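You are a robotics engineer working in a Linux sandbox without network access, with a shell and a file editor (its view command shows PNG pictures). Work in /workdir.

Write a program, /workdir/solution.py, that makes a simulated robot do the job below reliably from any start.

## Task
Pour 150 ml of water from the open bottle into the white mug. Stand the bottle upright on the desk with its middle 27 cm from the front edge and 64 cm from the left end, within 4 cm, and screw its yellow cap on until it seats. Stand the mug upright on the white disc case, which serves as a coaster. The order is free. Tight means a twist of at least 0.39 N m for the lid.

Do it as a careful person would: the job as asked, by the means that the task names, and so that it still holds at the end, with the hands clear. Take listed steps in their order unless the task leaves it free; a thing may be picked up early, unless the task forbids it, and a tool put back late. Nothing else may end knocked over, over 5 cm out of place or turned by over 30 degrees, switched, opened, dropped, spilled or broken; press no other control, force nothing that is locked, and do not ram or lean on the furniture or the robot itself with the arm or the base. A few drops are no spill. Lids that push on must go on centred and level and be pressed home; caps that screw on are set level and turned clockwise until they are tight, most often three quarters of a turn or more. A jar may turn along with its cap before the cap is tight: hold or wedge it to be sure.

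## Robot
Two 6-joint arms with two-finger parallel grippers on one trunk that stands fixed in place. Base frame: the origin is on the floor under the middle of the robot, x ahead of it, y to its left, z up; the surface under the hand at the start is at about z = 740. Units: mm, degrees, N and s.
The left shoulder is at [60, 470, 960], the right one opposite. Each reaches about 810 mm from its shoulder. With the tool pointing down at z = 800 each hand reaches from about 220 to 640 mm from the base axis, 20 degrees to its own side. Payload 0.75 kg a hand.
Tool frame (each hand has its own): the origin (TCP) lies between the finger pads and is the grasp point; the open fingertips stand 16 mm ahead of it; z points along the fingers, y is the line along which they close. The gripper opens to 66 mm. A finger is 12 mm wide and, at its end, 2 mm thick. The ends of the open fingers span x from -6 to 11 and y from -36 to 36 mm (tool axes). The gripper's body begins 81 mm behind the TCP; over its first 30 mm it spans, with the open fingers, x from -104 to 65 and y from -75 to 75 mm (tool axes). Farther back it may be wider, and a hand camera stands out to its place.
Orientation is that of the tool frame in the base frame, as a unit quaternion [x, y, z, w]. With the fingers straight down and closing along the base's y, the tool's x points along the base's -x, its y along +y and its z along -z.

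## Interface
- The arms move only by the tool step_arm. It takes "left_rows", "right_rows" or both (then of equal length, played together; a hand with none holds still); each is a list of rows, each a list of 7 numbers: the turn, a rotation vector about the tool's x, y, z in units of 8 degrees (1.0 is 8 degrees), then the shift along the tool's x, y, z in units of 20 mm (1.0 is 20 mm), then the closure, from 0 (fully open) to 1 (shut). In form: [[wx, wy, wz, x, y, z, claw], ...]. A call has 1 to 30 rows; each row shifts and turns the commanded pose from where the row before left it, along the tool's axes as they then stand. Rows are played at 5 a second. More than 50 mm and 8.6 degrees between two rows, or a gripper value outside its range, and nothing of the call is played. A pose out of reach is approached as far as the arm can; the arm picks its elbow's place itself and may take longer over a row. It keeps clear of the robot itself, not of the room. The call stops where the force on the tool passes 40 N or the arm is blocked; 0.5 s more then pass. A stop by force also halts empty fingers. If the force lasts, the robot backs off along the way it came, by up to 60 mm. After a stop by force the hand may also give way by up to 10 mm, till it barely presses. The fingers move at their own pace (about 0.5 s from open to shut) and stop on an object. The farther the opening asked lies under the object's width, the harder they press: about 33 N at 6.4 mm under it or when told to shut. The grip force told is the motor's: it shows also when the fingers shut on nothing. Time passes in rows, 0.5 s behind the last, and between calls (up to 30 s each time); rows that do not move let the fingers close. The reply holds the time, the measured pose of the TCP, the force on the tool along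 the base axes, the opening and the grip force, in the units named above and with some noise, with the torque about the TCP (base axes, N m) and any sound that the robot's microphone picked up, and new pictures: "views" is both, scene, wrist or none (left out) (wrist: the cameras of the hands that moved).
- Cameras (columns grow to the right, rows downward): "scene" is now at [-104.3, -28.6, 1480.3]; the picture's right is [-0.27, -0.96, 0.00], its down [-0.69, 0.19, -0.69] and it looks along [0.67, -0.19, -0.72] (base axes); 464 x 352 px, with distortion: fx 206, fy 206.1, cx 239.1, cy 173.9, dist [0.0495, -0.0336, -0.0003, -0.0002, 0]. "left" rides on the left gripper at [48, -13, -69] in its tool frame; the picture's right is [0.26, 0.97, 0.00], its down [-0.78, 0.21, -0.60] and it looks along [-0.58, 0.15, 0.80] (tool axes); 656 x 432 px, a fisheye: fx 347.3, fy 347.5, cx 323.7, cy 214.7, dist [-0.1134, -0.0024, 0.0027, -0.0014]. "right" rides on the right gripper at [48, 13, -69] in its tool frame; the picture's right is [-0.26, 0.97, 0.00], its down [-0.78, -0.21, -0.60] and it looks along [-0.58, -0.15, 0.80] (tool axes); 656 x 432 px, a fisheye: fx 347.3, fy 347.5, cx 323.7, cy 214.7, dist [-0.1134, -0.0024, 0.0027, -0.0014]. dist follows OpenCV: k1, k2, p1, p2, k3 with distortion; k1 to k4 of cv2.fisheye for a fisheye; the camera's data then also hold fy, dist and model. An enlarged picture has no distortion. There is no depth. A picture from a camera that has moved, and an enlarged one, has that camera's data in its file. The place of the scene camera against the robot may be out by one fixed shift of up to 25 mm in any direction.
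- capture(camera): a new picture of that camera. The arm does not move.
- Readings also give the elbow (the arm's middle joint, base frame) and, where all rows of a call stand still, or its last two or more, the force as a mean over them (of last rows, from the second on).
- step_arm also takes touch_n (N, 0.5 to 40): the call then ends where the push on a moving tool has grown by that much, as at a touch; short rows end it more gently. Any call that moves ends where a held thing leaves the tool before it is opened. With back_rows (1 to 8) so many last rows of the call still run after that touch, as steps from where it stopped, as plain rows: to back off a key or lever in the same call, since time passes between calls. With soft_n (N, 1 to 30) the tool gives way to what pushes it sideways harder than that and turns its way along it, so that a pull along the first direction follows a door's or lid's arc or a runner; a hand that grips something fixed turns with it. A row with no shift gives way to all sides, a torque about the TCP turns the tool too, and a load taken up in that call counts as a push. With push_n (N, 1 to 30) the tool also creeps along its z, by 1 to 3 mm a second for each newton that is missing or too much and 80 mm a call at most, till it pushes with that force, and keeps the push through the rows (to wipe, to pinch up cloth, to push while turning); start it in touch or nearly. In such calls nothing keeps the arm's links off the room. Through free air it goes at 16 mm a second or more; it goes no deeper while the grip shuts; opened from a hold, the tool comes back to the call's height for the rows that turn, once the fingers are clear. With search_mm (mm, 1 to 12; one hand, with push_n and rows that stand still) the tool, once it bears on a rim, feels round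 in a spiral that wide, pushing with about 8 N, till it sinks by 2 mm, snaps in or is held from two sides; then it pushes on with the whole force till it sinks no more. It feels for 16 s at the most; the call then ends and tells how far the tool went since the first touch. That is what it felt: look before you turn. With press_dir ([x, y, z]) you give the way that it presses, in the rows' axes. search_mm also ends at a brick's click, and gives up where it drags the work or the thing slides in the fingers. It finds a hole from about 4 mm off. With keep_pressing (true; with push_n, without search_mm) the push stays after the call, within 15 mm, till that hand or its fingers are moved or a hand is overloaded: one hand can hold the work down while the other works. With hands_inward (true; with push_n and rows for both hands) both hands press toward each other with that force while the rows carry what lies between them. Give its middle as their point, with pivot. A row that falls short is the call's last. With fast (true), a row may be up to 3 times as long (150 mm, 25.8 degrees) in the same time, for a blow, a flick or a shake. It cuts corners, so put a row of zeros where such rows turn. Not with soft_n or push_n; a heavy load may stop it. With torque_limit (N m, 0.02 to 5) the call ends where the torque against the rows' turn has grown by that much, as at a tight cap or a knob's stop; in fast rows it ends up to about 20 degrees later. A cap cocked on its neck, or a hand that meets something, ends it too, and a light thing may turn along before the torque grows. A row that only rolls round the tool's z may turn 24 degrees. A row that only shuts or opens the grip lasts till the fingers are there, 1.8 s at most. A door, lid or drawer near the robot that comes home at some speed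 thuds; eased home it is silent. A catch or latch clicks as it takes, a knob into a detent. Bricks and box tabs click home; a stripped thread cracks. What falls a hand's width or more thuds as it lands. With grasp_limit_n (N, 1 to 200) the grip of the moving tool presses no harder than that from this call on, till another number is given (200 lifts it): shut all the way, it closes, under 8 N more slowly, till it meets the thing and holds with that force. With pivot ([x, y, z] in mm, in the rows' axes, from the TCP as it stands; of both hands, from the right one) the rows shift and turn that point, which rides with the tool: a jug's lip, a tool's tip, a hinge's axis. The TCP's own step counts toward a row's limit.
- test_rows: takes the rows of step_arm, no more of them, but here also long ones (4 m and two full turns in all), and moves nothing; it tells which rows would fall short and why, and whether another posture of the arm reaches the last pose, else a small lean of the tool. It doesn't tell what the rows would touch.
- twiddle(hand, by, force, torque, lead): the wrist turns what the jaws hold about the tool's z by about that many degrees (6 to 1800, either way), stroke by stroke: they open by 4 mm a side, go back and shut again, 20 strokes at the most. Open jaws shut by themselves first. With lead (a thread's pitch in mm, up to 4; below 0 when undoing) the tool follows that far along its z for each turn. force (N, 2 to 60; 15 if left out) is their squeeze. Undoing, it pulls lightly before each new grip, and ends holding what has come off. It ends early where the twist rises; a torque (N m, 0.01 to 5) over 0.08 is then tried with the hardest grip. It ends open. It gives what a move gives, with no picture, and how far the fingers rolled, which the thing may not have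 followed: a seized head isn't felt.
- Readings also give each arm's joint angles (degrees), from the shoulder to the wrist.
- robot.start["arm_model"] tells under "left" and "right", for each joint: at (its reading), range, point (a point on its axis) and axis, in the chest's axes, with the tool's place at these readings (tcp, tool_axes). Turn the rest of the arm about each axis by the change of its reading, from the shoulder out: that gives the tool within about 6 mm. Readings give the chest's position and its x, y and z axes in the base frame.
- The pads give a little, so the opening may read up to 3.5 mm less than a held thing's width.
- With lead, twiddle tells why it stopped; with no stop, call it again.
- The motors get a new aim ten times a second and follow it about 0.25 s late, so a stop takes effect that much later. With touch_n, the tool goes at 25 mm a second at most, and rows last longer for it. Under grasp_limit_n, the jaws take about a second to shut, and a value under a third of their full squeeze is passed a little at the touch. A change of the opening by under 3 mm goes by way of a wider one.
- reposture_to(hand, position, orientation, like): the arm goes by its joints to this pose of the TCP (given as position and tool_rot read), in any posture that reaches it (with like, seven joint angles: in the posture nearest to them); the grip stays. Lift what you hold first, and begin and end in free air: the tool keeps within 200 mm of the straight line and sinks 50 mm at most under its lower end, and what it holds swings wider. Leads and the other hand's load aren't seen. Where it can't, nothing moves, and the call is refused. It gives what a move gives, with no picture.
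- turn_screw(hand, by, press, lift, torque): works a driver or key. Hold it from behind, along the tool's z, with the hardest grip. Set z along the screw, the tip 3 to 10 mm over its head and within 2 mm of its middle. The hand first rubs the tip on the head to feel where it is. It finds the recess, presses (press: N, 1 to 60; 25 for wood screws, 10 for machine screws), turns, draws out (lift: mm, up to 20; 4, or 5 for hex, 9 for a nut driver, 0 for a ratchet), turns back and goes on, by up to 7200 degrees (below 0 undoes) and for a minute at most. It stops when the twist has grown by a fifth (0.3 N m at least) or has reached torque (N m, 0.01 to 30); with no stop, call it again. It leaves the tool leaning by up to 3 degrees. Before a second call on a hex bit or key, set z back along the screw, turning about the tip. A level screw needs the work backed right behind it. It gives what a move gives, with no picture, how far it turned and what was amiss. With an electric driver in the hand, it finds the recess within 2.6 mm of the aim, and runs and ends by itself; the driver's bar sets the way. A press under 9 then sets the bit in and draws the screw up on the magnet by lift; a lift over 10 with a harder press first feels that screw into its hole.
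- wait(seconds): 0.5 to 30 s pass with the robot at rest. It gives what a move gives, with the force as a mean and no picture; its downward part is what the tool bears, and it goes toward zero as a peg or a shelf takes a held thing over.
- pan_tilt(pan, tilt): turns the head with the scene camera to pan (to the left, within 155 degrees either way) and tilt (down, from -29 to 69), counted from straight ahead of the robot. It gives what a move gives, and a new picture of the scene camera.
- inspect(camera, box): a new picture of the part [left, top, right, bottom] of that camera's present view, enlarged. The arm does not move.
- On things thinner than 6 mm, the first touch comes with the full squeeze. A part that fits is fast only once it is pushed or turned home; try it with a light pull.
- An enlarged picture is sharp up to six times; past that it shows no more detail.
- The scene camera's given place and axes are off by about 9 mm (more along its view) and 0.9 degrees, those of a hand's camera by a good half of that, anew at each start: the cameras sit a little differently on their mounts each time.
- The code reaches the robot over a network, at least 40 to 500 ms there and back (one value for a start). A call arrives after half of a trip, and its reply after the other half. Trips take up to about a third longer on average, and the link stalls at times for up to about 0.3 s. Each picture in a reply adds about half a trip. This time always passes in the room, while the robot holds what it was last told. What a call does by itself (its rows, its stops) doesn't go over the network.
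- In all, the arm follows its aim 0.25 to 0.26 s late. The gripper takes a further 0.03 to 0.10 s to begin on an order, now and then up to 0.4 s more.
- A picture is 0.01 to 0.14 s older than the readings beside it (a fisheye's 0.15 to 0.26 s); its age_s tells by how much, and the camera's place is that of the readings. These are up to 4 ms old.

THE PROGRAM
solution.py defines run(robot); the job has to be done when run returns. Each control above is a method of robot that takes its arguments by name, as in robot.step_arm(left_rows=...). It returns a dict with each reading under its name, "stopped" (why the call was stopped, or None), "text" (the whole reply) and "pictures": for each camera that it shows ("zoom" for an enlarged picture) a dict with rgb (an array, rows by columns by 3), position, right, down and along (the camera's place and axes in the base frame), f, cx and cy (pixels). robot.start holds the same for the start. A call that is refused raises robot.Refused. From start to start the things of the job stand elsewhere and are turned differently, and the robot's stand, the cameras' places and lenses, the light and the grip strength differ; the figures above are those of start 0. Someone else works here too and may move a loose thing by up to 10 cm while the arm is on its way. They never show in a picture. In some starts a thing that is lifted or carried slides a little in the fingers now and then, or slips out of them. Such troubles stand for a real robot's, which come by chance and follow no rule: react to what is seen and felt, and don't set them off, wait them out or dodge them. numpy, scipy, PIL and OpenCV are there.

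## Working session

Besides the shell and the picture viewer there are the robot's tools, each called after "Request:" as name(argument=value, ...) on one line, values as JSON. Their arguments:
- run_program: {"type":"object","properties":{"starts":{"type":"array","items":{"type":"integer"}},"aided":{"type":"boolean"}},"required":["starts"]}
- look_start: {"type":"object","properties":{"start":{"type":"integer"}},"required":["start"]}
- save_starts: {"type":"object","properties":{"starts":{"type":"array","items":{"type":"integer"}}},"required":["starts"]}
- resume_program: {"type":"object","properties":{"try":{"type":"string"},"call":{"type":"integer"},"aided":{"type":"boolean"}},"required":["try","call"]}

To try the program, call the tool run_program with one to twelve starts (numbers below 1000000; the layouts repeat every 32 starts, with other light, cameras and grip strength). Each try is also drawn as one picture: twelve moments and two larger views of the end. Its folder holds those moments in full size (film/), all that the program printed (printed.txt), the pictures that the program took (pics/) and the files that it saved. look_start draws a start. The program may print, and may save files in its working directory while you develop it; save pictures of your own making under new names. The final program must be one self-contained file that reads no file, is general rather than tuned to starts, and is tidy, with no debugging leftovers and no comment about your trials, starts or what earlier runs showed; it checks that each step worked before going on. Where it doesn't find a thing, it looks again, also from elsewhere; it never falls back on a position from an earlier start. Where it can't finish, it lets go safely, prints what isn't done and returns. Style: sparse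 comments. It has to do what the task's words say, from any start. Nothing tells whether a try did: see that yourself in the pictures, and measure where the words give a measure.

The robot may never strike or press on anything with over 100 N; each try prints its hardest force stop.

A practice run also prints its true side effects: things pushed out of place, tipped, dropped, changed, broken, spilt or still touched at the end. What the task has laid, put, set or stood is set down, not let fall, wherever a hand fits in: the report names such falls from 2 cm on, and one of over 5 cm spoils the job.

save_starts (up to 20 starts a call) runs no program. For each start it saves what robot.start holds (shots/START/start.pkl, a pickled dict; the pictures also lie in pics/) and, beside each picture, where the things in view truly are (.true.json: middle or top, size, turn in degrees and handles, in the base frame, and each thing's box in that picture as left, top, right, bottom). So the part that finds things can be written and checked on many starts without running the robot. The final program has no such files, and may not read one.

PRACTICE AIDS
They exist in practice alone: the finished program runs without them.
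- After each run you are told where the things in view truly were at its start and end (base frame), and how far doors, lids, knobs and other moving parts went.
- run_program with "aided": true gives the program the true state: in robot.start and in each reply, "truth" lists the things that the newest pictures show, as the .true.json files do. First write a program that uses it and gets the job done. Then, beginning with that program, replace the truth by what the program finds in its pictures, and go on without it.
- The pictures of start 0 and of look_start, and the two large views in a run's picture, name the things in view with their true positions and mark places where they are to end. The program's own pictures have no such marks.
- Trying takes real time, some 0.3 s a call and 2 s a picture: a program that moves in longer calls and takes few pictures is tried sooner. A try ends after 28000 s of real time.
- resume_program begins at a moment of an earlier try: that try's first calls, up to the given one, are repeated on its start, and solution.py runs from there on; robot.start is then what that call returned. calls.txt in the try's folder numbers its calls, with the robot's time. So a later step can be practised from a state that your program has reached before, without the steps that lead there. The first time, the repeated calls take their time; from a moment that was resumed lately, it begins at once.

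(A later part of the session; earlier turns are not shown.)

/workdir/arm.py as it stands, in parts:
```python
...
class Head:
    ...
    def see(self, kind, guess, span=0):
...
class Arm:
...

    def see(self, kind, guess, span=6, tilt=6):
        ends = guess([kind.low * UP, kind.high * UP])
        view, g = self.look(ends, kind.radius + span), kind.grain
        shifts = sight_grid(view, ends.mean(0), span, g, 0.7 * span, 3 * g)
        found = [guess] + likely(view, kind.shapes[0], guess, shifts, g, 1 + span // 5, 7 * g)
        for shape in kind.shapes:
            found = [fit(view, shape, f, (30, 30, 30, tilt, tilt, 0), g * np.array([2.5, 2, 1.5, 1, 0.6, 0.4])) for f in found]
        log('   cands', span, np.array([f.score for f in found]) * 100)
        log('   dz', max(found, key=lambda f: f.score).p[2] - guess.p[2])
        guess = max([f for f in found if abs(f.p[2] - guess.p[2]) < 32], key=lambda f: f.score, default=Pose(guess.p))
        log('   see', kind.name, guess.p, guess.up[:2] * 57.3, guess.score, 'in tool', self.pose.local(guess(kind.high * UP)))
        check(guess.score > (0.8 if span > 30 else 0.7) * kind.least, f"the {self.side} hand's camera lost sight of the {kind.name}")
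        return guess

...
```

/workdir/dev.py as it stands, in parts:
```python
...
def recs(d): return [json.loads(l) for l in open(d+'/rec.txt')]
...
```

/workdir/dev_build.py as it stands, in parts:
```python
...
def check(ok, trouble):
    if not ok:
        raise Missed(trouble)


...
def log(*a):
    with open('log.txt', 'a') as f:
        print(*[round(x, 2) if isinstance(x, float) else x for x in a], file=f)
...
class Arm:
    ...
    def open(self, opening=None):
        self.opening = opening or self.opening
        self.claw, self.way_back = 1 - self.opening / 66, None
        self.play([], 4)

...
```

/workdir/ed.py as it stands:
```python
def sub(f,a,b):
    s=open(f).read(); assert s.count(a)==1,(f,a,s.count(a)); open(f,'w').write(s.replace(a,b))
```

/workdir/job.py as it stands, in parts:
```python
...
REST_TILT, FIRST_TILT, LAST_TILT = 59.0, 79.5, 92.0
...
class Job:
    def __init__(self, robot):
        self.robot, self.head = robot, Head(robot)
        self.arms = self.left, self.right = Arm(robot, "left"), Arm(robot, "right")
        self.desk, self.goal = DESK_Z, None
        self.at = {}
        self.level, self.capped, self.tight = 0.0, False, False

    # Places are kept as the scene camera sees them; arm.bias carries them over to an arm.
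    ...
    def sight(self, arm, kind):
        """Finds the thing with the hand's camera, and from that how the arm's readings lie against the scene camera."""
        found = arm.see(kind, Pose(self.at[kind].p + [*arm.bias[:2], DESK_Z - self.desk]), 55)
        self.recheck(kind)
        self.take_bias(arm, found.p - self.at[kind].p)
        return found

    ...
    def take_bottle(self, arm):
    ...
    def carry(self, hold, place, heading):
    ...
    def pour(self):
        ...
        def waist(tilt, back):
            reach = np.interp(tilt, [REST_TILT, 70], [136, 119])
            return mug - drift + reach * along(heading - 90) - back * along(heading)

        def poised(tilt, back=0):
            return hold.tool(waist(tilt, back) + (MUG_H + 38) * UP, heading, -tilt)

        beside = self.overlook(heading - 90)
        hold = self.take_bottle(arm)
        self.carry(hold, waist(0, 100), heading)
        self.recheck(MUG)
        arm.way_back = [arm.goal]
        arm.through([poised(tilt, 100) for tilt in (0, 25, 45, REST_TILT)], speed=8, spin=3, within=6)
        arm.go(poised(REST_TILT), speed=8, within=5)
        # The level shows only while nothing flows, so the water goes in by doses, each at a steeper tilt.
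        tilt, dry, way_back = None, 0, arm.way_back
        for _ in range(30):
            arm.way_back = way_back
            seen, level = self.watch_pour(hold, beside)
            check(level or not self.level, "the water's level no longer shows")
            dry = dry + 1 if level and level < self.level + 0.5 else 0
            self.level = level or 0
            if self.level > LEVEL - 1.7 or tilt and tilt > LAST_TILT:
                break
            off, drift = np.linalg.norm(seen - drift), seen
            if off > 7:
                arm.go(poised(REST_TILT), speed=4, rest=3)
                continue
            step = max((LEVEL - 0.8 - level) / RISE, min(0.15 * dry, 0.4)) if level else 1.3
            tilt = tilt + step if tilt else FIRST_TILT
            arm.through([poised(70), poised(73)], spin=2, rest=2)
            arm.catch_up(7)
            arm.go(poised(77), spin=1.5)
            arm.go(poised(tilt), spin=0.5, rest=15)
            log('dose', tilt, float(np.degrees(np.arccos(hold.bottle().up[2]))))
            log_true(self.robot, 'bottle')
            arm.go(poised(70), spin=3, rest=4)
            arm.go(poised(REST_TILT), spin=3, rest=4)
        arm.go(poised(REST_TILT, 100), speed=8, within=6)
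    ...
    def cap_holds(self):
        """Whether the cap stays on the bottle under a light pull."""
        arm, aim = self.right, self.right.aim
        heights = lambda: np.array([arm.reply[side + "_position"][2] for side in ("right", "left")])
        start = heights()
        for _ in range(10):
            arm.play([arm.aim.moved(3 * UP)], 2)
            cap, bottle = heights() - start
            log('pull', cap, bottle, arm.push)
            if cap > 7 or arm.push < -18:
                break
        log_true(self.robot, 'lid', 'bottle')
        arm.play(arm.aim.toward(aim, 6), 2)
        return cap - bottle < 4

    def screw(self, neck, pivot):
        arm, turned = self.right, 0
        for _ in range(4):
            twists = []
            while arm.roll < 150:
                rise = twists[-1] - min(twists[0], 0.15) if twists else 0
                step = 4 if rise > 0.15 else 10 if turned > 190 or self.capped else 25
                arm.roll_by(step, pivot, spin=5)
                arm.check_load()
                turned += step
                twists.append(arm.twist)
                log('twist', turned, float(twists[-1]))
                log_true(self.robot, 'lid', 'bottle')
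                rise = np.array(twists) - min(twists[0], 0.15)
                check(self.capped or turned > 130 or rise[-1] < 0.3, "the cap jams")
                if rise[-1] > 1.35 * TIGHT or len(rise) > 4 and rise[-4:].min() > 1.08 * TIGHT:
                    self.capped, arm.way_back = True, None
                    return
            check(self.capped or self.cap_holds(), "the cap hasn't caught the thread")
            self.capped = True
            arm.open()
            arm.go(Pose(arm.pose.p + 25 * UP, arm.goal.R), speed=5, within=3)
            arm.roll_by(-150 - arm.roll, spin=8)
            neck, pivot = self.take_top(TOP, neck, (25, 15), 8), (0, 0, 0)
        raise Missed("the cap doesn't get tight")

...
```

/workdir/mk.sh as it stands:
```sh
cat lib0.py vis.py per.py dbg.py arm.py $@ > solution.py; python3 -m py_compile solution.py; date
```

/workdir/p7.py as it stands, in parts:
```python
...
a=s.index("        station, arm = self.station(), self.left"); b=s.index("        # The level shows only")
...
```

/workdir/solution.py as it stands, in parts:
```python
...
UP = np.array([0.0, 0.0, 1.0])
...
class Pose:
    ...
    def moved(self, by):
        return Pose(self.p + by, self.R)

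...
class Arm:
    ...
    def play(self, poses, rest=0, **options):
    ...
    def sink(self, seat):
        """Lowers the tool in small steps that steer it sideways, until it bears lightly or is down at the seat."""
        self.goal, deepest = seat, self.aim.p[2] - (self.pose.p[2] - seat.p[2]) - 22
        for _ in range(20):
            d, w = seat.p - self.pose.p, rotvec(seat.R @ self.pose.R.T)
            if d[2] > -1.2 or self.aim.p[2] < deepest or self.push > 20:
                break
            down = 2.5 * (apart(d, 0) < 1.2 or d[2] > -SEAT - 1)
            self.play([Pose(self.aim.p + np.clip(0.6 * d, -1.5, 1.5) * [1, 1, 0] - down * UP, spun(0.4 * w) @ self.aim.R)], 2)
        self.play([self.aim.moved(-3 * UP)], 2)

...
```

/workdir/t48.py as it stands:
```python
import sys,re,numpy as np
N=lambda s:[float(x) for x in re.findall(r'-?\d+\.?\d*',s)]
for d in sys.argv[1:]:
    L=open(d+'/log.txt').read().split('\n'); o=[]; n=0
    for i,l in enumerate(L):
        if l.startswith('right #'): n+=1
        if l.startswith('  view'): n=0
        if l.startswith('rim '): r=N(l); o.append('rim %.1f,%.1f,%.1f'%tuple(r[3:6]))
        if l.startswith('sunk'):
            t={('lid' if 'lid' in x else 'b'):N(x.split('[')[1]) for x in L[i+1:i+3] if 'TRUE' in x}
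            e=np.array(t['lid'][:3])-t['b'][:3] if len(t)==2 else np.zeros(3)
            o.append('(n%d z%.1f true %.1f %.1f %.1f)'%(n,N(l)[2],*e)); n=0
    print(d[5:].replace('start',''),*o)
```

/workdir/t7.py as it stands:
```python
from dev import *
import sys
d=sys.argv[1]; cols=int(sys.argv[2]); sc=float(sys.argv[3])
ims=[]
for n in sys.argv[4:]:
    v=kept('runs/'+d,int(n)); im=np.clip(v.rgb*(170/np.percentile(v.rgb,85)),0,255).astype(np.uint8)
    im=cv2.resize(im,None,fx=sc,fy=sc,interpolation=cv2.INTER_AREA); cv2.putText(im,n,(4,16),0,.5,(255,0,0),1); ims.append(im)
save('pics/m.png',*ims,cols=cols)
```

```bash
cd /workdir && python3 lg.py 046_start205 '===== pour>>view 85' 260 b | grep -v "cands\| dz\|^beside" | cut -c1-150 | head -150
```

```text
 see bottle [406 -124 736] [-0.7 1.6] 0.59 in tool [-69.7 0.6 -14] v85
 see bottle [407 -119 736] [-1 0.7] 0.54 in tool [-105 -0.4 -17.8] v86
 spot bottle [377 -106 763] 0.46 v87
bias right [33.7 -14.3 -30.9]
 TRUE bottle [391, -116, 847] 132 0 [740, 953]
 see bottle [408 -118 761] [-1.1 -0.6] 0.48 in tool [-104 -0.6 -19.7] v88
slid 2.6 58.7
 see bottle [501 -167 743] [1.4 -1.6] 0.41 in tool [-76.1 -3.6 -13.3] v89
slid 29.61 58.4
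MISSED the bottle has slid in the fingers
 TRUE bottle [496, -166, 855] 81 3 [747, 963]
 TRUE mug [534, -18, 798] -105 0 [750, 845] 
 TRUE lid [310, -200, 746] -90 0 [740, 753]
===== pour
 spot bottle [479 -152 761] 0.56 v91
 spot mug [516 8 782] 0.78 v92
 spot cap [300 -191 750] 0.81 v94
place [304 -33.9 766] [-70 70 0]
 see mug [536 5 748] [0.5 -1.1] 0.64 in tool [10 2.1 223] v95
 spot mug [517 8 782] 0.79 v96
 see mug [536 5.3 748] [0.6 -1.2] 0.69 in tool [10.4 1.9 222] v97
 spot bottle [478 -150 762] 0.67 v98
 spot mug [516 8 783] 0.78 v99
 see bottle [508 -175 731] [0.1 2.1] 0.81 in tool [-100 -3.2 78.8] v100
 spot bottle [478 -150 763] 0.67 v101
 see bottle [507 -174 733] [0.1 2] 0.75 in tool [-102 0.6 43] v102
 see bottle [506 -173 735] [0.3 1.7] 0.58 in tool [-69.6 0.2 -13] v103
 see bottle [510 -169 735] [-0.2 0.9] 0.46 in tool [-101 -1.5 -16.7] v104
 spot bottle [479 -152 765] 0.39 v105
bias right [33 -17.1 -31.6]
 TRUE bottle [497, -162, 847] 80 0 [740, 953]
 see bottle [511 -168 756] [-1.1 -0.4] 0.43 in tool [-99.8 -1.5 -20.1] v106
slid 2.8 58.2
 see bottle [499 -180 754] [0.2 1.9] 0.45 in tool [-96.9 -1 -25.8] v107
slid 7.04 57.2
 TRUE bottle [491, -172, 867] 45 1 [760, 975]
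 spot mug [517 8.1 782] 0.79 v108
watch 0.26 ring off [6.2 -7.5 0] tilt 59.44 60.49 rim 0.78 [-3.2 -0 4.3] level 29.61 0.03 v109
 TRUE bottle [586, -128, 889] 30 60 [799, 980]
 see bottle's neck [615 -208 831] [-15.2 46.8] 0.59 in tool [-89.5 8.2 190] v110
ring [25.6 -53.7 87.4]
watch 0.31 ring off [6.8 -7.9 0] tilt 59.57 60.04 rim 0.72 [-2.8 -0 3.9] level 32.36 0.04 v111
 TRUE bottle [580, -122, 889] 30 60 [799, 979]
 see bottle's neck [606 -202 829] [-14.5 46.8] 0.59 in tool [-83.4 4.5 185] v112
ring [19.6 -47.1 86.8]
dose 79.5 80.11
 TRUE bottle [573, -105, 889] 21 80 [829, 948]
watch 0.28 ring off [7.3 -7.5 0] tilt 60.74 60.86 rim 0.63 [-2.1 -0.1 2.9] level 80.09 0.09 v113
 TRUE bottle [577, -122, 868] 29 61 [779, 957]
 see bottle's neck [603 -204 809] [-14 47.5] 0.72 in tool [-67.3 3.3 200] v114
ring [17.6 -45.7 64.4]
dose 80.8 81.5
 TRUE bottle [573, -105, 890] 20 82 [833, 947]
watch 0.29 ring off [7.6 -7.3 0] tilt 60.57 60.53 rim 0.64 [-1.6 0 2.4] level 32.72 0.09 v115
 TRUE bottle [577, -121, 869] 30 61 [779, 958]
 see bottle's neck [602 -204 809] [-13.8 47.4] 0.7 in tool [-68.3 3.2 200] v116
ring [17.3 -45.2 65.5]
dose 82.1 82.58
 TRUE bottle [573, -106, 890] 20 83 [834, 945]
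watch 0.28 ring off [6.8 -7.3 0] tilt 60.68 60.56 rim 0.7 [-3.1 -0.1 3.7] level 27.49 0.68 v117
 TRUE bottle [577, -122, 870] 30 61 [781, 959]
 see bottle's neck [603 -204 811] [-14 47.4] 0.66 in tool [-69.8 3 198] v118
ring [17.5 -45.9 66.5]
dose 83.71 84.07
 TRUE bottle [573, -106, 892] 19 84 [839, 944]
watch 0.27 ring off [0.5 -11.8 0] tilt 60.82 61.55 rim 0.66 [-1.9 0.1 2.6] level 34.68 0.86 v119
 TRUE bottle [574, -123, 872] 31 60 [783, 962]
 see bottle's neck [600 -206 818] [-15.3 47.5] 0.74 in tool [-71.9 -4.1 194] v120
ring [10.9 -49.2 69.5]
watch 0.29 ring off [0.6 -12.4 0] tilt 60.39 61.12 rim 0.67 [-4.1 -0.3 4.7] level 34.73 0.76 v121
 TRUE bottle [580, -120, 880] 31 60 [790, 970]
 see bottle's neck [606 -204 823] [-15.1 47.3] 0.68 in tool [-77.6 2 190] v122
ring [16.8 -46.7 77.4]
dose 84.51 84.89
 TRUE bottle [576, -103, 891] 21 84 [840, 943]
watch 0.27 ring off [-3.3 -16.1 0] tilt 60.49 60.78 rim 0.67 [-4.2 -0.1 5] level 38.36 0.79 v123
 TRUE bottle [579, -121, 870] 29 59 [781, 959]
 see bottle's neck [601 -206 813] [-14.3 47.3] 0.65 in tool [-72.3 -0.6 197] v124
ring [14.4 -48.8 68.3]
dose 84.91 85.22
 TRUE bottle [578, -103, 893] 21 84 [842, 943]
watch 0.22 ring off [-23.4 -25.4 0] tilt 60.93 61.56 rim 0.62 [-4.6 -0.4 5.2] level 39.12 0.75 v125
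 TRUE bottle [573, -122, 870] 34 60 [783, 958]
 see bottle's neck [588 -215 814] [-14.2 47.8] 0.64 in tool [-73.4 -15.3 201] v126
ring [-0.4 -53.5 66.8]
watch 0.22 ring off [-25.4 -26.1 0] tilt 59.91 60.96 rim 0.68 [-3.5 -0.2 4.1] level 39.28 0.92 v127
 TRUE bottle [590, -112, 895] 34 59 [807, 983]
 see bottle's neck [611 -206 835] [-15.8 46.8] 0.53 in tool [-90.1 3.2 183] v128
ring [17.3 -45.6 91.9]
dose 85.21 86.01
 TRUE bottle [585, -100, 890] 27 85 [840, 939]
watch 0.16 ring off [-36.5 -32.7 0] tilt 60.76 61.52 rim 0.11 [-0.5 1.4 -0.3] level 79.04 0.05 v129
 TRUE bottle [583, -119, 862] 38 60 [775, 949]
MISSED the mug has been moved
 TRUE bottle [583, -119, 862] 38 60 [775, 950]
 TRUE mug [537, -11, 795] -119 41 [717, 873] 
 TRUE lid [310, -200, 746] -90 0 [740, 753]
===== pour
 spot bottle [474 -156 761] 0.54 v131
 spot mug [349 -225 756] 0.27 v132
 spot mug [380 -224 762] 0.23 v133
 spot mug [346 -267 752] 0.28 v134
 spot mug [749 67.4 770] 0.39 v136
 spot mug [347 -232 763] 0.19 v137
 spot mug [395 -234 758] 0.29 v138
 spot mug [333 -221 753] 0.22 v140
 spot mug [383 -209 768] 0.23 v141
 spot mug [692 72.5 777] 0.38 v142
MISSED the mug is nowhere to be seen
 TRUE bottle [489, -166, 846] 42 0 [740, 953]
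 TRUE mug [537, -11, 795] -119 41 [717, 873] 
 TRUE lid [310, -200, 746] -90 0 [740, 753]
===== pour
 spot bottle [473 -156 762] 0.55 v146
 spot mug [348 -224 757] 0.25 v147
 spot mug [377 -224 766] 0.25 v148
 spot mug [341 -264 759] 0.23 v149
 spot mug [743 67.5 773] 0.39 v151
 spot mug [390 -231 764] 0.22 v152
 spot mug [362 -238 750] 0.29 v153
 spot mug [318 -217 769] 0.19 v155
 spot mug [380 -207 772] 0.23 v156
 spot mug [698 72.5 773] 0.39 v157
MISSED the mug is nowhere to be seen
 TRUE bottle [489, -166, 846] 42 0 [740, 953]
 TRUE mug [537, -11, 795] -119 41 [717, 873] 
 TRUE lid [310, -200, 746] -90 0 [740, 753]
===== pour
 spot bottle [474 -156 762] 0.53 v161
 spot mug [339 -227 758] 0.21 v162
 spot mug [383 -225 758] 0.24 v163
 spot mug [339 -263 763] 0.23 v164
 spot mug [742 67.3 774] 0.41 v166
 spot mug [401 -236 752] 0.3 v167
 spot mug [360 -237 753] 0.28 v168
 spot mug [325 -217 763] 0.21 v170
 spot mug [380 -206 773] 0.26 v171
 spot mug [644 -343 763] 0.23 v172
MISSED the mug is nowhere to be seen
 TRUE bottle [489, -166, 846] 42 0 [740, 953]
 TRUE mug [537, -11, 795] -119 41 [717, 873] 
 TRUE lid [310, -200, 746] -90 0 [740, 753]
===== pour
 spot bottle [473 -156 762] 0.51 v176
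 spot mug [347 -225 758] 0.28 v177
 spot mug [382 -225 760] 0.22 v178
 spot mug [346 -267 752] 0.25 v179
 spot mug [743 67.3 774] 0.4 v181
 spot mug [360 -238 752] 0.3 v182
 spot mug [398 -235 755] 0.29 v183
```

```bash
cd /workdir && python3 t7.py 046_start205 3 0.9 109 117 123 125 127 129 >/dev/null; python3 lg.py 046_start205 '===== pour>>view 121' 75 a | grep -v "cands\| dz\|^beside\|see bottle's" | cut -c1-160
```

```text
watch 0.29 ring off [0.6 -12.4 0] tilt 60.39 61.12 rim 0.67 [-4.1 -0.3 4.7] level 34.73 0.76 v121
 TRUE bottle [580, -120, 880] 31 60 [790, 970]
ring [16.8 -46.7 77.4]
R333 [591 -104 880] err [0.3 -1.1 4.1] [0.8 -0.2 -0.1] F [-12 -14 6] q [47 50 84 56 -55 -111] w 56.3 
R334 [591 -103 880] err [0.6 -0.7 4.3] [0.6 -0.2 -0.1] F [-13 -14 5] q [47 51 83 56 -56 -114] w 56.3 
R335 [591 -103 879] err [0.9 -0.4 5.2] [0.6 -0.6 -0.1] F [-10 -11 4] q [47 52 82 54 -58 -120] w 56.3 
R336 [591 -103 879] err [0.9 -0.3 5.3] [0.6 -0.6 -0.1] F [-8 -10 4] q [47 52 82 54 -58 -120] w 56.3 
dose 84.51 84.89
 TRUE bottle [576, -103, 891] 21 84 [840, 943]
R338 [591 -104 881] err [-1.1 1.8 -15.2] [-1 0.4 0.5] F [13 14 -14] q [47 52 83 56 -54 -108] w 55.6 
R339 [597 -120 882] err [-1.6 2.1 -17.4] [-0.9 0.5 0.4] F [13 14 -15] q [45 50 86 54 -50 -97] w 55.6 
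watch 0.27 ring off [-3.3 -16.1 0] tilt 60.49 60.78 rim 0.67 [-4.2 -0.1 5] level 38.36 0.79 v123
 TRUE bottle [579, -121, 870] 29 59 [781, 959]
ring [14.4 -48.8 68.3]
R343 [594 -99.7 881] err [0.6 -0.1 5.4] [0.7 -0.2 0.2] F [-14 -14 6] q [47 51 82 57 -54 -112] w 55.6 
R344 [594 -99.7 881] err [0.7 -0.3 5.9] [0.5 -0.4 0.1] F [-13 -13 5] q [47 51 82 56 -56 -115] w 55.6 
R345 [594 -99.7 880] err [1.1 0.2 6.4] [0.7 -0.5 0.3] F [-8 -8 3] q [47 52 81 54 -58 -122] w 55.6 
R346 [594 -99.7 880] err [1.1 0.3 6.4] [0.7 -0.5 0.3] F [-8 -8 3] q [47 52 81 54 -58 -122] w 55.6 
dose 84.91 85.22
 TRUE bottle [578, -103, 893] 21 84 [842, 943]
R348 [594 -99.8 881] err [-1.1 1.9 -13.3] [-1.1 0.3 0.4] F [12 14 -15] q [47 52 82 57 -54 -110] w 53.5 
R349 [600 -116 882] err [-1.5 2.8 -16.9] [-1.3 0.4 0.3] F [13 14 -15] q [45 50 85 55 -50 -98] w 53.5 
watch 0.22 ring off [-23.4 -25.4 0] tilt 60.93 61.56 rim 0.62 [-4.6 -0.4 5.2] level 39.12 0.75 v125
 TRUE bottle [573, -122, 870] 34 60 [783, 958]
ring [-0.4 -53.5 66.8]
R353 [618 -107 884] err [-1.3 3 6.5] [0.2 -0.9 0.2] F [-16 -14 3] q [44 50 79 57 -48 -102] w 53.5 
watch 0.22 ring off [-25.4 -26.1 0] tilt 59.91 60.96 rim 0.68 [-3.5 -0.2 4.1] level 39.28 0.92 v127
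 TRUE bottle [590, -112, 895] 34 59 [807, 983]
ring [17.3 -45.6 91.9]
R357 [612 -89.5 885] err [1.3 2.4 10.7] [1 -0.9 0.4] F [-11 -12 7] q [46 53 75 58 -52 -116] w 53.5 
R358 [612 -89.5 885] err [1.5 2.6 11.2] [1.5 -1.6 0.6] F [-2 -3 8] q [46 53 75 57 -52 -114] w 53.5 
R359 [612 -89.4 885] err [1.6 1.3 13.8] [2.3 -1.7 0.5] F [-11 -11 11] q [46 53 75 56 -53 -117] w 53.5 
R360 [612 -89.4 884] err [0.6 -2 0.4] [0.3 -0.9 0.3] F [-7 -7 4] q [46 56 75 55 -56 -125] w 53.5 
R361 [612 -89.4 884] err [0.6 -1.9 0.3] [0.3 -0.9 0.3] F [-6 -6 3] q [46 56 75 55 -56 -125] w 53.5 
dose 85.21 86.01
 TRUE bottle [585, -100, 890] 27 85 [840, 939]
R363 [612 -89.5 885] err [-1.2 -1.3 -20.6] [-0.7 -0.1 0.3] F [12 12 -12] q [46 56 76 58 -52 -112] w 53.5 
R364 [617 -106 886] err [-2.9 -0.5 -27.3] [-1.2 0.5 0.5] F [13 16 -16] q [44 53 79 56 -48 -100] w 52.4 
watch 0.16 ring off [-36.5 -32.7 0] tilt 60.76 61.52 rim 0.11 [-0.5 1.4 -0.3] level 79.04 0.05 v129
 TRUE bottle [583, -119, 862] 38 60 [775, 949]
MISSED the mug has been moved
 TRUE bottle [583, -119, 862] 38 60 [775, 950]
 TRUE mug [537, -11, 795] -119 41 [717, 873] 
 TRUE lid [310, -200, 746] -90 0 [740, 753]
R368 [600 -132 880] err [-2.3 0.2 -25.2] [-0.9 1 0.7] F [15 13 -15] q [43 50 89 51 -50 -93] w 52.4 
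R369 [600 -132 880] err [-1.4 -0.8 -19.4] [-0.5 0.5 0.3] F [10 10 -15] q [43 49 89 51 -51 -93] w 52.4 
R370 [600 -132 880] err [0.1 -0.5 -10.6] [-0.3 0 0.1] F [4 6 -14] q [43 48 89 52 -50 -94] w 52.4 
R371 [505 -165 880] err [4.4 -1.3 2] [0 -0.7 -0.4] F [11 10 -14] q [49 37 112 51 -62 -85] w 52.4 
R372 [505 -165 881] err [1.9 0.3 1.8] [-0.3 -0.9 -0.3] F [7 8 -16] q [48 35 114 50 -57 -72] w 52.4 
R373 [506 -166 882] err [1.9 0.8 2.5] [0 -1.1 -0.1] F [8 12 -16] q [46 32 116 44 -52 -50] w 52.3 
R374 [506 -168 883] err [1.1 1.3 3.2] [-0.3 -1 0.1] F [9 10 -16] q [42 30 119 32 -47 -19] w 52.3 
R375 [502 -170 864] err [4.6 0.9 24.6] [1.3 -2.4 -0.2] F [4 3 4] q [42 31 119 30 -52 -16] w 52.3 
R376 [502 -170 864] err [1.3 -0 17.3] [0.7 -1.3 -0.2] F [1 -2 3] q [43 31 120 31 -51 -16] w 52.3 
R377 [502 -170 864] err [-0.2 0.2 9] [0.3 -0.5 0.2] F [1 1 3] q [43 32 120 30 -51 -15] w 52.3 
R378 [502 -170 864] err [-1.8 -0.7 -14] [-0 -0.8 0.2] F [-7 -8 8] q [43 36 120 29 -54 -14] w 52.3 
R379 [500 -170 850] err [0 0 -0.1] [0.1 0 0.1] F [1 1 0] q [43 36 120 29 -54 -13] w 66.1 
R380 [500 -170 930] err [1 0.1 -16.6] [-0.8 1.3 -0.2] F [8 8 -10] q [43 24 120 35 -44 -22] w 66.1 
R381 [500 -170 1055] err [1.4 -0.2 -21.3] [-1.3 2.2 -0.1] F [1 2 -8] q [43 12 120 36 -45 -26] w 66.1 
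R382 [516 -406 1060] err [3.3 2.4 -13.2] [-0.3 1.7 0.3] F [14 4 -6] q [8 -2 136 -0 -43 0] w 66.1 
```

View /workdir/pics/m.png

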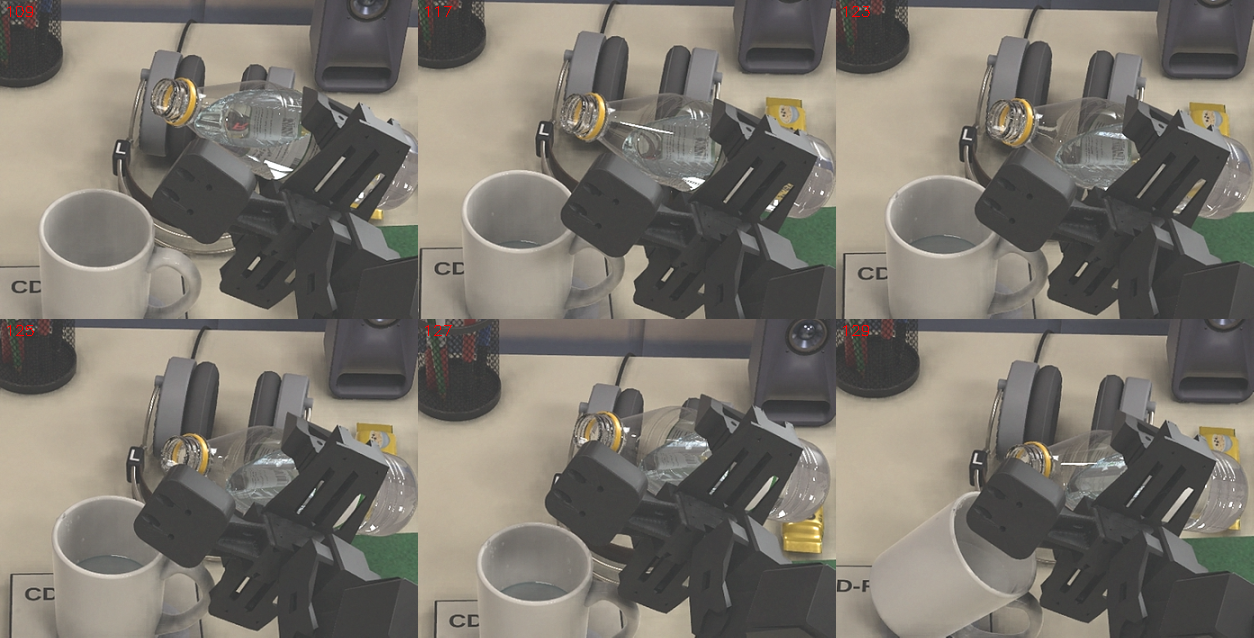

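```bash
cd /workdir && cat > t55.py <<'EOF'
import sys,re,glob,numpy as np
N=lambda s:[float(x) for x in re.findall(r'-?\d+\.?\d*',s)]
for d in sorted(sum([glob.glob(f'runs/{p}_start*') for p in sys.argv[1:]],[])):
    try: L=open(d+'/log.txt').read().split('\n')
    except: continue
    w=None; o=[]; rec=None; recs=[]
    for l in L:
        if l.startswith('right #'): w=float(l.split(' w ')[1].split()[0])
        if l.startswith('====='): rec=None; inp='pour' in l
        if l.startswith('bias right') and inp: rec=dict(w0=w,w=[],d=[],slid=[],n=0); recs.append(rec)
        if rec and l.startswith('slid'): rec['slid'].append((len(rec['w'])>0,N(l)[0]))
        if rec and l.startswith('watch'): rec['w'].append(w); rec['d'].append(N(l.split('ring off')[1])[:2])
        if rec and l.startswith('dose'): rec['n']+=1
    for r in recs:
        if r['w']:
            D=np.array(r['d']); a=[s for f,s in r['slid'] if not f]; b=[s for f,s in r['slid'] if f]
            print(d[5:].replace('start',''),'w0',r['w0'],'dw %.1f %.1f'%(r['w'][0]-r['w0'],min(r['w'])-r['w0']),'d0',D[0].round(),'chg %.0f'%np.linalg.norm(D-D[0],axis=1).max(),'slid %.0f'%a[-1],b and round(b[0]),'doses',r['n'])
EOF
python3 t55.py 035 036 037 038 046
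```

```text
035_100 w0 58.9 dw 0.1 -0.4 d0 [-11.   2.] chg 19 slid 3 14 doses 6
035_101 w0 60.0 dw 0.1 -0.3 d0 [-18. -19.] chg 4 slid 3 3 doses 6
035_105 w0 58.1 dw -0.9 -1.0 d0 [-2. 20.] chg 1 slid 8 7 doses 5
035_106 w0 58.5 dw -0.1 -0.1 d0 [ 6. 13.] chg 1 slid 3 3 doses 5
035_109 w0 59.0 dw 0.0 -0.1 d0 [ 8. -4.] chg 1 slid 1 1 doses 5
035_110 w0 59.4 dw -0.4 -0.6 d0 [-17. -10.] chg 1 slid 3 4 doses 6
036_100 w0 58.7 dw 0.0 -0.3 d0 [-11.   2.] chg 6 slid 4 4 doses 6
036_101 w0 58.9 dw 0.0 -1.3 d0 [-14. -18.] chg 6 slid 2 7 doses 6
036_106 w0 57.8 dw 0.1 -0.7 d0 [ 7. 13.] chg 11 slid 2 10 doses 6
036_108 w0 58.4 dw 0.3 0.0 d0 [-2. -5.] chg 4 slid 8 19 doses 6
036_65 w0 58.5 dw 0.2 0.2 d0 [18.  6.] chg 0 slid 3 4 doses 4
036_67 w0 58.6 dw 0.1 -0.1 d0 [11.  0.] chg 1 slid 6 6 doses 5
037_112 w0 58.8 dw 0.1 -0.3 d0 [-10.  -5.] chg 1 slid 1 1 doses 5
037_113 w0 58.9 dw 0.2 -0.2 d0 [1. 7.] chg 1 slid 3 3 doses 5
037_114 w0 58.2 dw 0.0 -0.3 d0 [-6. -4.] chg 1 slid 3 1 doses 6
037_115 w0 58.5 dw 0.2 -0.1 d0 [-18.  -9.] chg 3 slid 4 4 doses 7
037_116 w0 58.1 dw 0.1 0.1 d0 [-0. -2.] chg 1 slid 3 3 doses 5
037_117 w0 58.4 dw 0.0 -0.2 d0 [-11.   6.] chg 1 slid 3 3 doses 6
037_118 w0 58.7 dw 0.1 -0.1 d0 [ 6. -8.] chg 0 slid 2 2 doses 6
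037_119 w0 59.2 dw -0.8 -1.8 d0 [-1.  2.] chg 18 slid 3 16 doses 9
037_120 w0 59.3 dw 0.0 0.0 d0 [-24. -26.] chg 2 slid 5 5 doses 5
037_121 w0 58.0 dw 0.2 -0.3 d0 [23. -2.] chg 1 slid 3 2 doses 3
037_122 w0 58.8 dw -0.1 -0.3 d0 [-8. -4.] chg 1 slid 2 2 doses 6
037_123 w0 58.6 dw -0.1 -0.1 d0 [-8.  6.] chg 1 slid 2 2 doses 5
038_124 w0 58.5 dw 0.0 0.0 d0 [-19.  -1.] chg 1 slid 2 13 doses 5
038_125 w0 58.4 dw 0.1 -0.1 d0 [-6.  4.] chg 8 slid 3 7 doses 8
038_126 w0 58.2 dw -0.4 -0.4 d0 [-18.  -2.] chg 2 slid 3 3 doses 8
038_127 w0 58.7 dw -0.1 -0.2 d0 [ 1. -5.] chg 1 slid 3 8 doses 7
038_128 w0 59.0 dw -0.6 -0.7 d0 [-10.   2.] chg 8 slid 2 9 doses 6
038_129 w0 58.0 dw 0.3 0.0 d0 [10.  5.] chg 1 slid 3 3 doses 5
038_130 w0 59.4 dw 0.0 -0.3 d0 [4. 3.] chg 1 slid 5 5 doses 5
038_131 w0 58.6 dw -0.1 -0.3 d0 [3. 0.] chg 5 slid 3 15 doses 10
038_132 w0 58.4 dw 0.1 -1.2 d0 [-1.  2.] chg 7 slid 3 8 doses 7
038_133 w0 59.3 dw 0.0 -1.7 d0 [-12. -16.] chg 9 slid 3 11 doses 7
038_141 w0 58.7 dw 0.0 0.0 d0 [ 3. -5.] chg 1 slid 3 3 doses 7
038_142 w0 58.9 dw 0.1 0.0 d0 [-20.  -9.] chg 12 slid 8 12 doses 8
046_120 w0 58.2 dw -0.1 -0.2 d0 [-27. -27.] chg 2 slid 5 6 doses 6
046_141 w0 58.8 dw 0.1 0.0 d0 [ 4. -3.] chg 1 slid 3 2 doses 6
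046_205 w0 58.4 dw -1.2 -6.0 d0 [ 6. -8.] chg 50 slid 7 [] doses 7
046_213 w0 58.7 dw 0.1 -0.2 d0 [-12.   8.] chg 9 slid 2 5 doses 8
046_219 w0 58.4 dw -0.3 -0.5 d0 [-6.  1.] chg 1 slid 4 5 doses 7
```

```bash
cd /workdir && cat > p19.py <<'EOF'
from ed import sub
sub('job.py', "        self.level, self.capped, self.tight = 0.0, False, False\n", "        self.level, self.steepest, self.capped, self.tight = 0.0, 0.0, False, False\n")
sub('job.py', """        hold = self.take_bottle(arm)
        self.carry(hold, waist(0, 100), heading)
""", """        hold = self.take_bottle(arm)
        width = arm.width
        self.carry(hold, waist(0, 100), heading)
""")
sub('job.py', "        tilt, dry, way_back = None, 0, arm.way_back\n", "        tilt, dry, drifts, way_back = None, 0, [], arm.way_back\n")
sub('job.py', """            off, drift = np.linalg.norm(seen - drift), seen
""", """            off, drift = np.linalg.norm(seen - drift), seen
            drifts.append(drift)
            # Following a bottle that has slid far would bring the hand onto the mug's handle.
            check(np.linalg.norm(drift - drifts[0]) < 16 and arm.width > width - 2, "the bottle has slid in the fingers")
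""")
sub('job.py', "            tilt = tilt + step if tilt else FIRST_TILT\n", "            self.steepest = tilt = tilt + step if tilt else max(FIRST_TILT, self.steepest - 2)\n")
EOF
python3 p19.py; python3 lg.py 046_start205 '===== pour>>view 117' 24 a | grep "^R\|watch" | cut -c1-150; sed -n 325,335p runs/046_start205/calls.txt | cut -c1-150; python3 t48.py runs/046_start{213,219,120,141}; grep -h "^held\|cap roll" runs/046_*/log.txt; grep -h " dz" runs/046_*/log.txt | awk '{print int($2/5)*5}' | sort -n | uniq -c
```

```text
watch 0.28 ring off [6.8 -7.3 0] tilt 60.68 60.56 rim 0.7 [-3.1 -0.1 3.7] level 27.49 0.68 v117
R320 [584 -108 881] err [0.3 -0.8 3.2] [0.7 -0.2 -0.2] F [-12 -13 5] q [47 49 86 56 -56 -110] w 57.3 
R321 [584 -108 881] err [0.3 -0.4 4.6] [0.5 0.1 -0.1] F [-11 -15 6] q [47 49 86 56 -57 -113] w 57.3 
R322 [584 -108 880] err [0.6 -0.5 4.9] [0.6 -0.5 -0.1] F [-10 -12 5] q [47 51 85 54 -59 -119] w 57.3 
R324 [584 -109 881] err [-1.2 1.9 -13.1] [-0.9 0.2 0.3] F [10 12 -13] q [47 51 86 56 -55 -108] w 57.3 
R325 [590 -125 882] err [-1.2 1.9 -17.3] [-1.3 0.6 0.1] F [12 14 -17] q [45 48 89 54 -51 -96] w 56.3 
watch 0.27 ring off [0.5 -11.8 0] tilt 60.82 61.55 rim 0.66 [-1.9 0.1 2.6] level 34.68 0.86 v119
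R329 [597 -120 881] err [-2.8 1 -8.9] [-0.7 0.3 0.1] F [-8 -6 -5] q [45 48 87 55 -50 -97] w 56.3 
watch 0.29 ring off [0.6 -12.4 0] tilt 60.39 61.12 rim 0.67 [-4.1 -0.3 4.7] level 34.73 0.76 v121
325 437.8 s step_arm
326 437.9 s inspect
327 438.1 s capture
328 438.2 s inspect
329 440.5 s step_arm
330 440.6 s inspect
331 440.8 s capture
332 440.9 s inspect
333 444.1 s step_arm
334 445.3 s step_arm
335 451.8 s step_arm
046_213 (n6 z-0.3 true 0.0 0.0 106.0) (n0 z-0.3 true 0.0 0.0 106.0)
046_219 (n9 z1.0 true 1.0 -1.0 106.0) (n0 z1.0 true 1.0 -1.0 106.0)
046_120 (n11 z4.8 true 2.0 -1.0 112.0) (n1 z0.5 true 2.0 1.0 106.0) (n1 z0.7 true 2.0 0.0 106.0)
046_141 (n12 z1.9 true 0.0 0.0 107.0) (n0 z1.9 true 0.0 0.0 107.0)
cap roll -90
held [-2.   0.1 17.9] [ -0.8  -0.6 -57.3]
cap roll -150
held [ 0.4 -1.2 19.9] [ -0.3   0.3 -57.3]
cap roll -150
held [ 2.  -0.1 21.4] [ -0.1   0.2 -57.3]
cap roll -150
held [ 0.9  0.1 18.5] [ -1.    1.  -57.3]
      4 -25
      2 -20
      4 -15
      1 -10
     18 -5
    172 0
      6 5
      3 10
      1 15
```

```bash
cd /workdir && for d in runs/046_*; do grep -B1 -A1 " dz" $d/log.txt | awk -v d=$d '/cands/{c=$2} / dz/{z=$2} / see /{ if (z<-14||z>14) print d,c,z,substr($0,1,70)}'; done
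```

```text
runs/046_start120 55 -21.7    see bottle [368.4 -35.8 718.3] [0.1 3.8] 0.78 in tool [-92.3  48.4 
runs/046_start120 55 -18.88    see bottle [ 352.7 -134.6  721.1] [0.3 3.4] 0.78 in tool [-96.8   6
runs/046_start120 24 -17.53    see bottle's neck [ 613.1 -219.3  826.1] [-11.5  48.3] 0.64 in tool
runs/046_start120 24 -19.04    see bottle's neck [ 609.2 -219.5  803.7] [-10.4  48.9] 0.62 in tool
runs/046_start120 24 -20.11    see bottle's neck [ 609.4 -219.8  802.8] [-10.2  48.8] 0.59 in tool
runs/046_start120 24 -25.18    see bottle's neck [ 613.4 -226.9  798.7] [-10.7  48.7] 0.63 in tool
runs/046_start120 24 -19.04    see bottle's neck [ 609.3 -218.   802.8] [-10.3  48.5] 0.62 in tool
runs/046_start120 24 -25.79    see bottle's neck [ 620.9 -233.3  806.8] [-12.2  49.6] 0.62 in tool
runs/046_start120 24 -25.61    see bottle's neck [ 619.  -231.2  807.4] [-12.2  49.6] 0.61 in tool
runs/046_start120 40 16.03    see cap [ 319.1 -203.1  742. ] [-1.1 -0.1] 0.89 in tool [39.8 -6.7 
runs/046_start205 24 -28.55    see bottle [ 501.3 -167.3  742.8] [ 1.4 -1.6] 0.41 in tool [-76.1  
```

```bash
cd /workdir && python3 - <<'EOF'
from ed import sub
sub('arm.py',"    def see(self, kind, guess, span=6, tilt=6):","    def see(self, kind, guess, span=6, tilt=6, rise=np.inf):")
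sub('arm.py',"abs(f.p[2] - guess.p[2]) < 32]","abs(f.p[2] - guess.p[2]) < rise]")
sub('arm.py',"        log('   dz', max(found, key=lambda f: f.score).p[2] - guess.p[2])\n","")
sub('job.py',"DESK_Z - self.desk]), 55)","DESK_Z - self.desk]), 55, rise=34)")
EOF
sh mk.sh job.py; sed -i "s/^TAPE=()/TAPE=('046_start205',328)/" solution.py; grep -n "^TAPE" solution.py; grep -h "see bottle \[\|see mug" runs/03[5-8]_*/log.txt -B1 | awk '/cands 55/{f=1;next} f&&/see/{f=0; s=$0; sub(/^[^[]*\[ */,"",s); sub(/\].*/,"",s); split(s,a," "); print int(a[3]/5)*5, $2}' | sort -n | uniq -c
```

```text
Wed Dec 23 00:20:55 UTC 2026
502:TAPE=('046_start205',328)
      1 715 bottle
      2 720 bottle
     14 725 bottle
     15 730 bottle
      6 730 mug
     26 735 bottle
     14 735 mug
     30 740 bottle
     29 740 mug
     18 745 bottle
     16 745 mug
      7 750 bottle
      5 750 mug
      5 755 mug
      3 760 mug
      3 765 mug
      4 770 mug
```

Request:
resume_program(try="046_start205", call=328, aided=true)

```text
start 205: the program ran to its end; ended at 911 s after 318 calls; force stops 0; side effects: none; picture: runs/047_start205/film.png
truly, at the start (base frame, mm): water bottle middle [420.0, -29.0, 846.0], turned 150.0 degrees; mug middle [404.0, 76.0, 787.0], turned -178.0 degrees; left desk end top [465.0, -105.0, 740.0], turned -90.0 degrees; sealed white disc case middle [540.0, 0.0, 745.0], turned -90.0 degrees; lid middle [310.0, -200.0, 746.0], turned -90.0 degrees
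truly, at the end (base frame, mm): water bottle middle [387.0, -116.0, 846.0], turned 71.0 degrees; mug middle [534.0, -18.0, 798.0], turned -105.0 degrees; left desk end top [465.0, -105.0, 740.0], turned -90.0 degrees; sealed white disc case middle [533.0, 0.0, 745.0], turned -88.0 degrees; microfibre cloth middle [601.0, 329.0, 743.0], its own corners [[424.0, 487.0, 743.0], [445.0, 164.0, 744.0], [767.0, 178.0, 743.0], [747.0, 500.0, 745.0]], 100% lying open; keyboard middle [465.0, -450.0, 753.0], turned -88.0 degrees; lid middle [387.0, -116.0, 950.0], turned 31.0 degrees
truly, parts that move: monitor turns from 0 (shut) to -8 (open) degrees: 0 at the start, 0 to 0 on the way, 0 at the end
seat_mug: the mug has slid in the fingers
seat_mug: the mug has slid in the fingers
pour: the bottle has slid in the fingers
pour: the bottle has slid in the fingers
Done, with about 145 ml in the mug.
```

```bash
cd /workdir && python3 lg.py 046_start141 'cap roll>>held' 70 a | grep -v "cands\| dz" | cut -c1-130 | grep -n "^R\|sunk\|twist" | head -32
```

```text
3:R324 [312 -62.1 1003] err [1.2 5.4 -3.2] [-0.1 -0.4 0.1] F [7 12 0] q [59 27 64 -1 90 -149] w 30.4 
4:R325 [312 -62.1 1003] err [1.5 1.9 -5.1] [-0.5 -0.1 0.1] F [9 18 1] q [59 26 65 -1 90 -150] w 30.4 
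5:R326 [312 -62.1 1003] err [0.9 0.3 -1] [0 0.1 0.1] F [13 21 5] q [59 26 65 -1 90 -150] w 30.4 
9:R329 [312 -61.5 987] err [-0.3 -1.6 0.7] [-0.1 0.2 0.1] F [12 20 5] q [59 26 68 -1 88 -150] w 30.4 
13:R332 [313 -61.5 978] err [-1 -1.8 2.4] [0.2 0 0.1] F [10 19 4] q [59 26 69 -1 86 -150] w 30.4 
14:R333 [313 -61.5 978] err [-0.3 -1.4 2.2] [0.2 -0.1 0.1] F [7 14 4] q [58 25 69 -1 86 -150] w 30.4 
15:R334 [313 -61.5 978] err [-0.2 -1.4 2.3] [0.3 -0.1 -0.2] F [-0 -0 -2] q [58 25 69 -1 86 -149] w 30.4 
16:R335 [313 -61.5 978] err [-0.2 -1.3 2.6] [0.3 -0.1 -0.2] F [-2 -4 -2] q [58 25 69 -1 86 -149] w 30.4 
17:R336 [313 -61.5 978] err [0.1 -0.9 3.9] [0.4 -0.3 -0] F [-10 -16 -7] q [59 25 69 -1 86 -150] w 30.4 
18:R337 [313 -61.5 978] err [0.2 -0.7 4.1] [0.4 -0.4 -0] F [-6 -10 -2] q [59 25 69 -1 86 -150] w 30.4 
19:R338 [313 -61.5 978] err [0.3 -0.2 2.6] [0.1 -0.3 -0] F [-10 -18 -6] q [59 26 69 -1 86 -149] w 30.4 
23:R341 [313 -61.3 966] err [-0.3 1.1 13.1] [0.3 -0.2 -0] F [-7 -11 -3] q [59 26 69 -1 86 -149] w 30.4 
24:R342 [313 -61.3 966] err [-0.2 1.4 12.8] [0.3 -0.2 -0] F [0 1 5] q [59 26 69 -1 86 -149] w 30.4 
25:R343 [313 -61.3 966] err [-0.3 0.9 12.1] [0.2 -0.1 -0] F [3 6 6] q [59 26 69 -1 86 -149] w 30.4 
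26:R344 [313 -61.3 966] err [-0.8 0.2 8.7] [0.1 -0.1 -0] F [3 6 6] q [59 26 70 -1 85 -150] w 30.4 
27:R345 [313 -61.3 966] err [-0.1 0.6 7.9] [0.3 -0.3 -0] F [4 5 6] q [59 26 70 -1 85 -150] w 30.4 
28:R346 [313 -61.3 966] err [-0.2 0.3 6.5] [0.1 -0.1 -0] F [-1 -1 3] q [59 26 70 -1 85 -150] w 30.4 
29:R347 [313 -61.3 966] err [0.1 0.5 4.1] [0.1 -0 -0] F [2 4 8] q [59 26 70 -1 85 -150] w 30.4 
30:R348 [313 -61.3 966] err [0.2 0.8 1.8] [0.1 -0 -0] F [4 8 10] q [59 26 70 -1 84 -150] w 30.4 
31:R349 [313 -61.3 966] err [0.6 0.9 1.7] [0.3 -0.2 -0] F [9 15 17] q [58 26 70 -1 84 -150] w 30.4 
32:R350 [313 -61.3 966] err [0.7 0.8 2.1] [0.6 -0.3 0.1] F [9 15 19] q [58 26 71 -1 84 -150] w 30.4 
33:R351 [313 -61.3 966] err [0.7 0.7 2] [0.8 -0.5 -0] F [8 16 20] q [58 26 71 -1 83 -150] w 30.4 
34:R352 [313 -61.3 966] err [0.9 0.6 1.9] [1 -0.6 0.1] F [8 16 23] q [58 26 71 -1 83 -150] w 30.4 
35:sunk [0.9 0.6 1.9]
38:sunk [0.9 0.6 1.9]
41:R355 [313 -61.2 966] err [1.3 0.4 1.3] [1 -0.6 0.8] F [6 9 17] q [59 26 72 -1 83 -125] w 30.4 
42:twist 25 0.06
45:R357 [312 -61 966] err [1.1 0.3 0.8] [0.8 -0.8 0.9] F [3 4 16] q [59 26 72 -1 83 -100] w 30.3 
46:twist 50 0.11
49:R359 [312 -60.5 966] err [0.9 -0.3 0.6] [0.8 -0.7 0.6] F [0 2 15] q [59 26 72 -1 83 -75] w 30.3 
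50:twist 75 0.13
53:R361 [312 -60 966] err [0.6 -1 0.5] [0.7 -0.6 0.6] F [6 9 19] q [59 26 72 -1 83 -50] w 30.3 
```

```bash
cd /workdir && python3 - <<'EOF'
from ed import sub
sub('job.py',"        for _ in range(10):\n            arm.play([arm.aim.moved(3 * UP)], 2)","        for _ in range(20):\n            arm.play([arm.aim.moved(3 * UP)], 2)")
EOF
sh mk.sh job.py; python3 - <<'EOF'
from ed import sub
sub('solution.py',"TAPE=()","TAPE=('046_start141',340)")
sub('solution.py',"while arm.roll < 150:","while arm.roll < (150 if self.capped else 20):")
EOF
```

```text
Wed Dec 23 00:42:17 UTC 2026
```

Request:
resume_program(try="046_start141", call=340, aided=true)

```text
start 141: the program ran to its end; ended at 741 s after 123 calls; force stops 0; side effects: none; picture: runs/048_start141/film.png
truly, at the start (base frame, mm): water bottle middle [420.0, -29.0, 846.0], turned 150.0 degrees; mug middle [404.0, 76.0, 787.0], turned -178.0 degrees; left desk end top [465.0, -105.0, 740.0], turned -90.0 degrees; sealed white disc case middle [540.0, 0.0, 745.0], turned -90.0 degrees; lid middle [310.0, -200.0, 746.0], turned -90.0 degrees; sponge middle [588.0, -210.0, 756.0]
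truly, at the end (base frame, mm): water bottle middle [375.0, -123.0, 846.0], turned 135.0 degrees; mug middle [526.0, -12.0, 798.0], turned -114.0 degrees; left desk end top [465.0, -105.0, 740.0], turned -90.0 degrees; sealed white disc case middle [543.0, -2.0, 745.0], turned -90.0 degrees; microfibre cloth middle [601.0, 329.0, 743.0], its own corners [[424.0, 487.0, 743.0], [445.0, 164.0, 744.0], [767.0, 178.0, 743.0], [747.0, 500.0, 745.0]], 100% lying open; keyboard middle [465.0, -450.0, 753.0], turned -88.0 degrees; lid middle [375.0, -123.0, 950.0], turned 44.0 degrees
truly, parts that move: monitor turns from 0 (shut) to -8 (open) degrees: 0 at the start, 0 to 0 on the way, 0 at the end
Done, with about 146 ml in the mug.
```

```bash
cd /workdir; ls runs | tail -4; python3 lg.py 048_start141 'twist 175' 60 b | grep -v "cands\|TRUE bottle" | cut -c1-120
```

```text
046_start213
046_start219
047_start205
048_start141
twist 175 0.07
 TRUE lid [311, -56, 951] 107 1 [944, 958]
pull 0 0 12.1
pull 0 0 9.9
pull 0.1 0 8.4
pull 0.1 0 6.6
pull 0.1 0.1 4.4
pull -0.1 0.1 1.1
pull 0 0.1 -1.7
pull 0.1 0.2 -6.3
pull 0.1 0.2 -9.1
pull 0.4 0.2 -11.3
pull 0.7 0.4 -14.4
pull 1.3 1.1 -13.8
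pull 2.5 2.4 -15.1
pull 4.2 3.9 -17.8
pull 6.4 6 -18
pull 8.1 7.9 -19.8
 TRUE lid [306, -59, 959] 108 1 [952, 966]
 see cap on the bottle [311 -65.9 738] [-0.5 1.1] 0.52 in tool [-3.2 1.1 35.2] v116
 see cap on the bottle [312 -65.3 739] [-0.4 1.1] 0.49 in tool [0.6 -0.5 21.2] v117
twist 185 0.05
 TRUE lid [313, -55, 951] 98 0 [944, 958]
twist 195 0.08
 TRUE lid [313, -55, 951] 88 1 [944, 958]
twist 205 0.08
 TRUE lid [312, -56, 951] 78 1 [944, 958]
twist 215 0.08
 TRUE lid [312, -56, 951] 69 1 [944, 958]
twist 225 0.07
 TRUE lid [312, -57, 951] 59 2 [944, 958]
twist 235 0.07
 TRUE lid [311, -58, 951] 48 2 [944, 958]
twist 245 0.13
 TRUE lid [310, -59, 951] 39 2 [944, 958]
twist 255 0.43
 TRUE lid [310, -59, 951] 30 2 [943, 958]
twist 259 0.52
 TRUE lid [309, -59, 951] 26 2 [943, 958]
twist 263 0.64
 TRUE lid [309, -59, 951] 23 3 [943, 958]
R431 [310 -61 964] err [-2.2 -1.8 1.5] [0 0.4 3.2] F [-3 -6 -4] q [59 25 72 -1 83 -65] w 48.4 right hand out of reach, a
 TRUE lid [313, -58, 951] 24 2 [944, 958]
 see bottle [298 -63.8 762] [1.8 1.4] 0.43 in tool [-99.9 0 -17.4] v118
```

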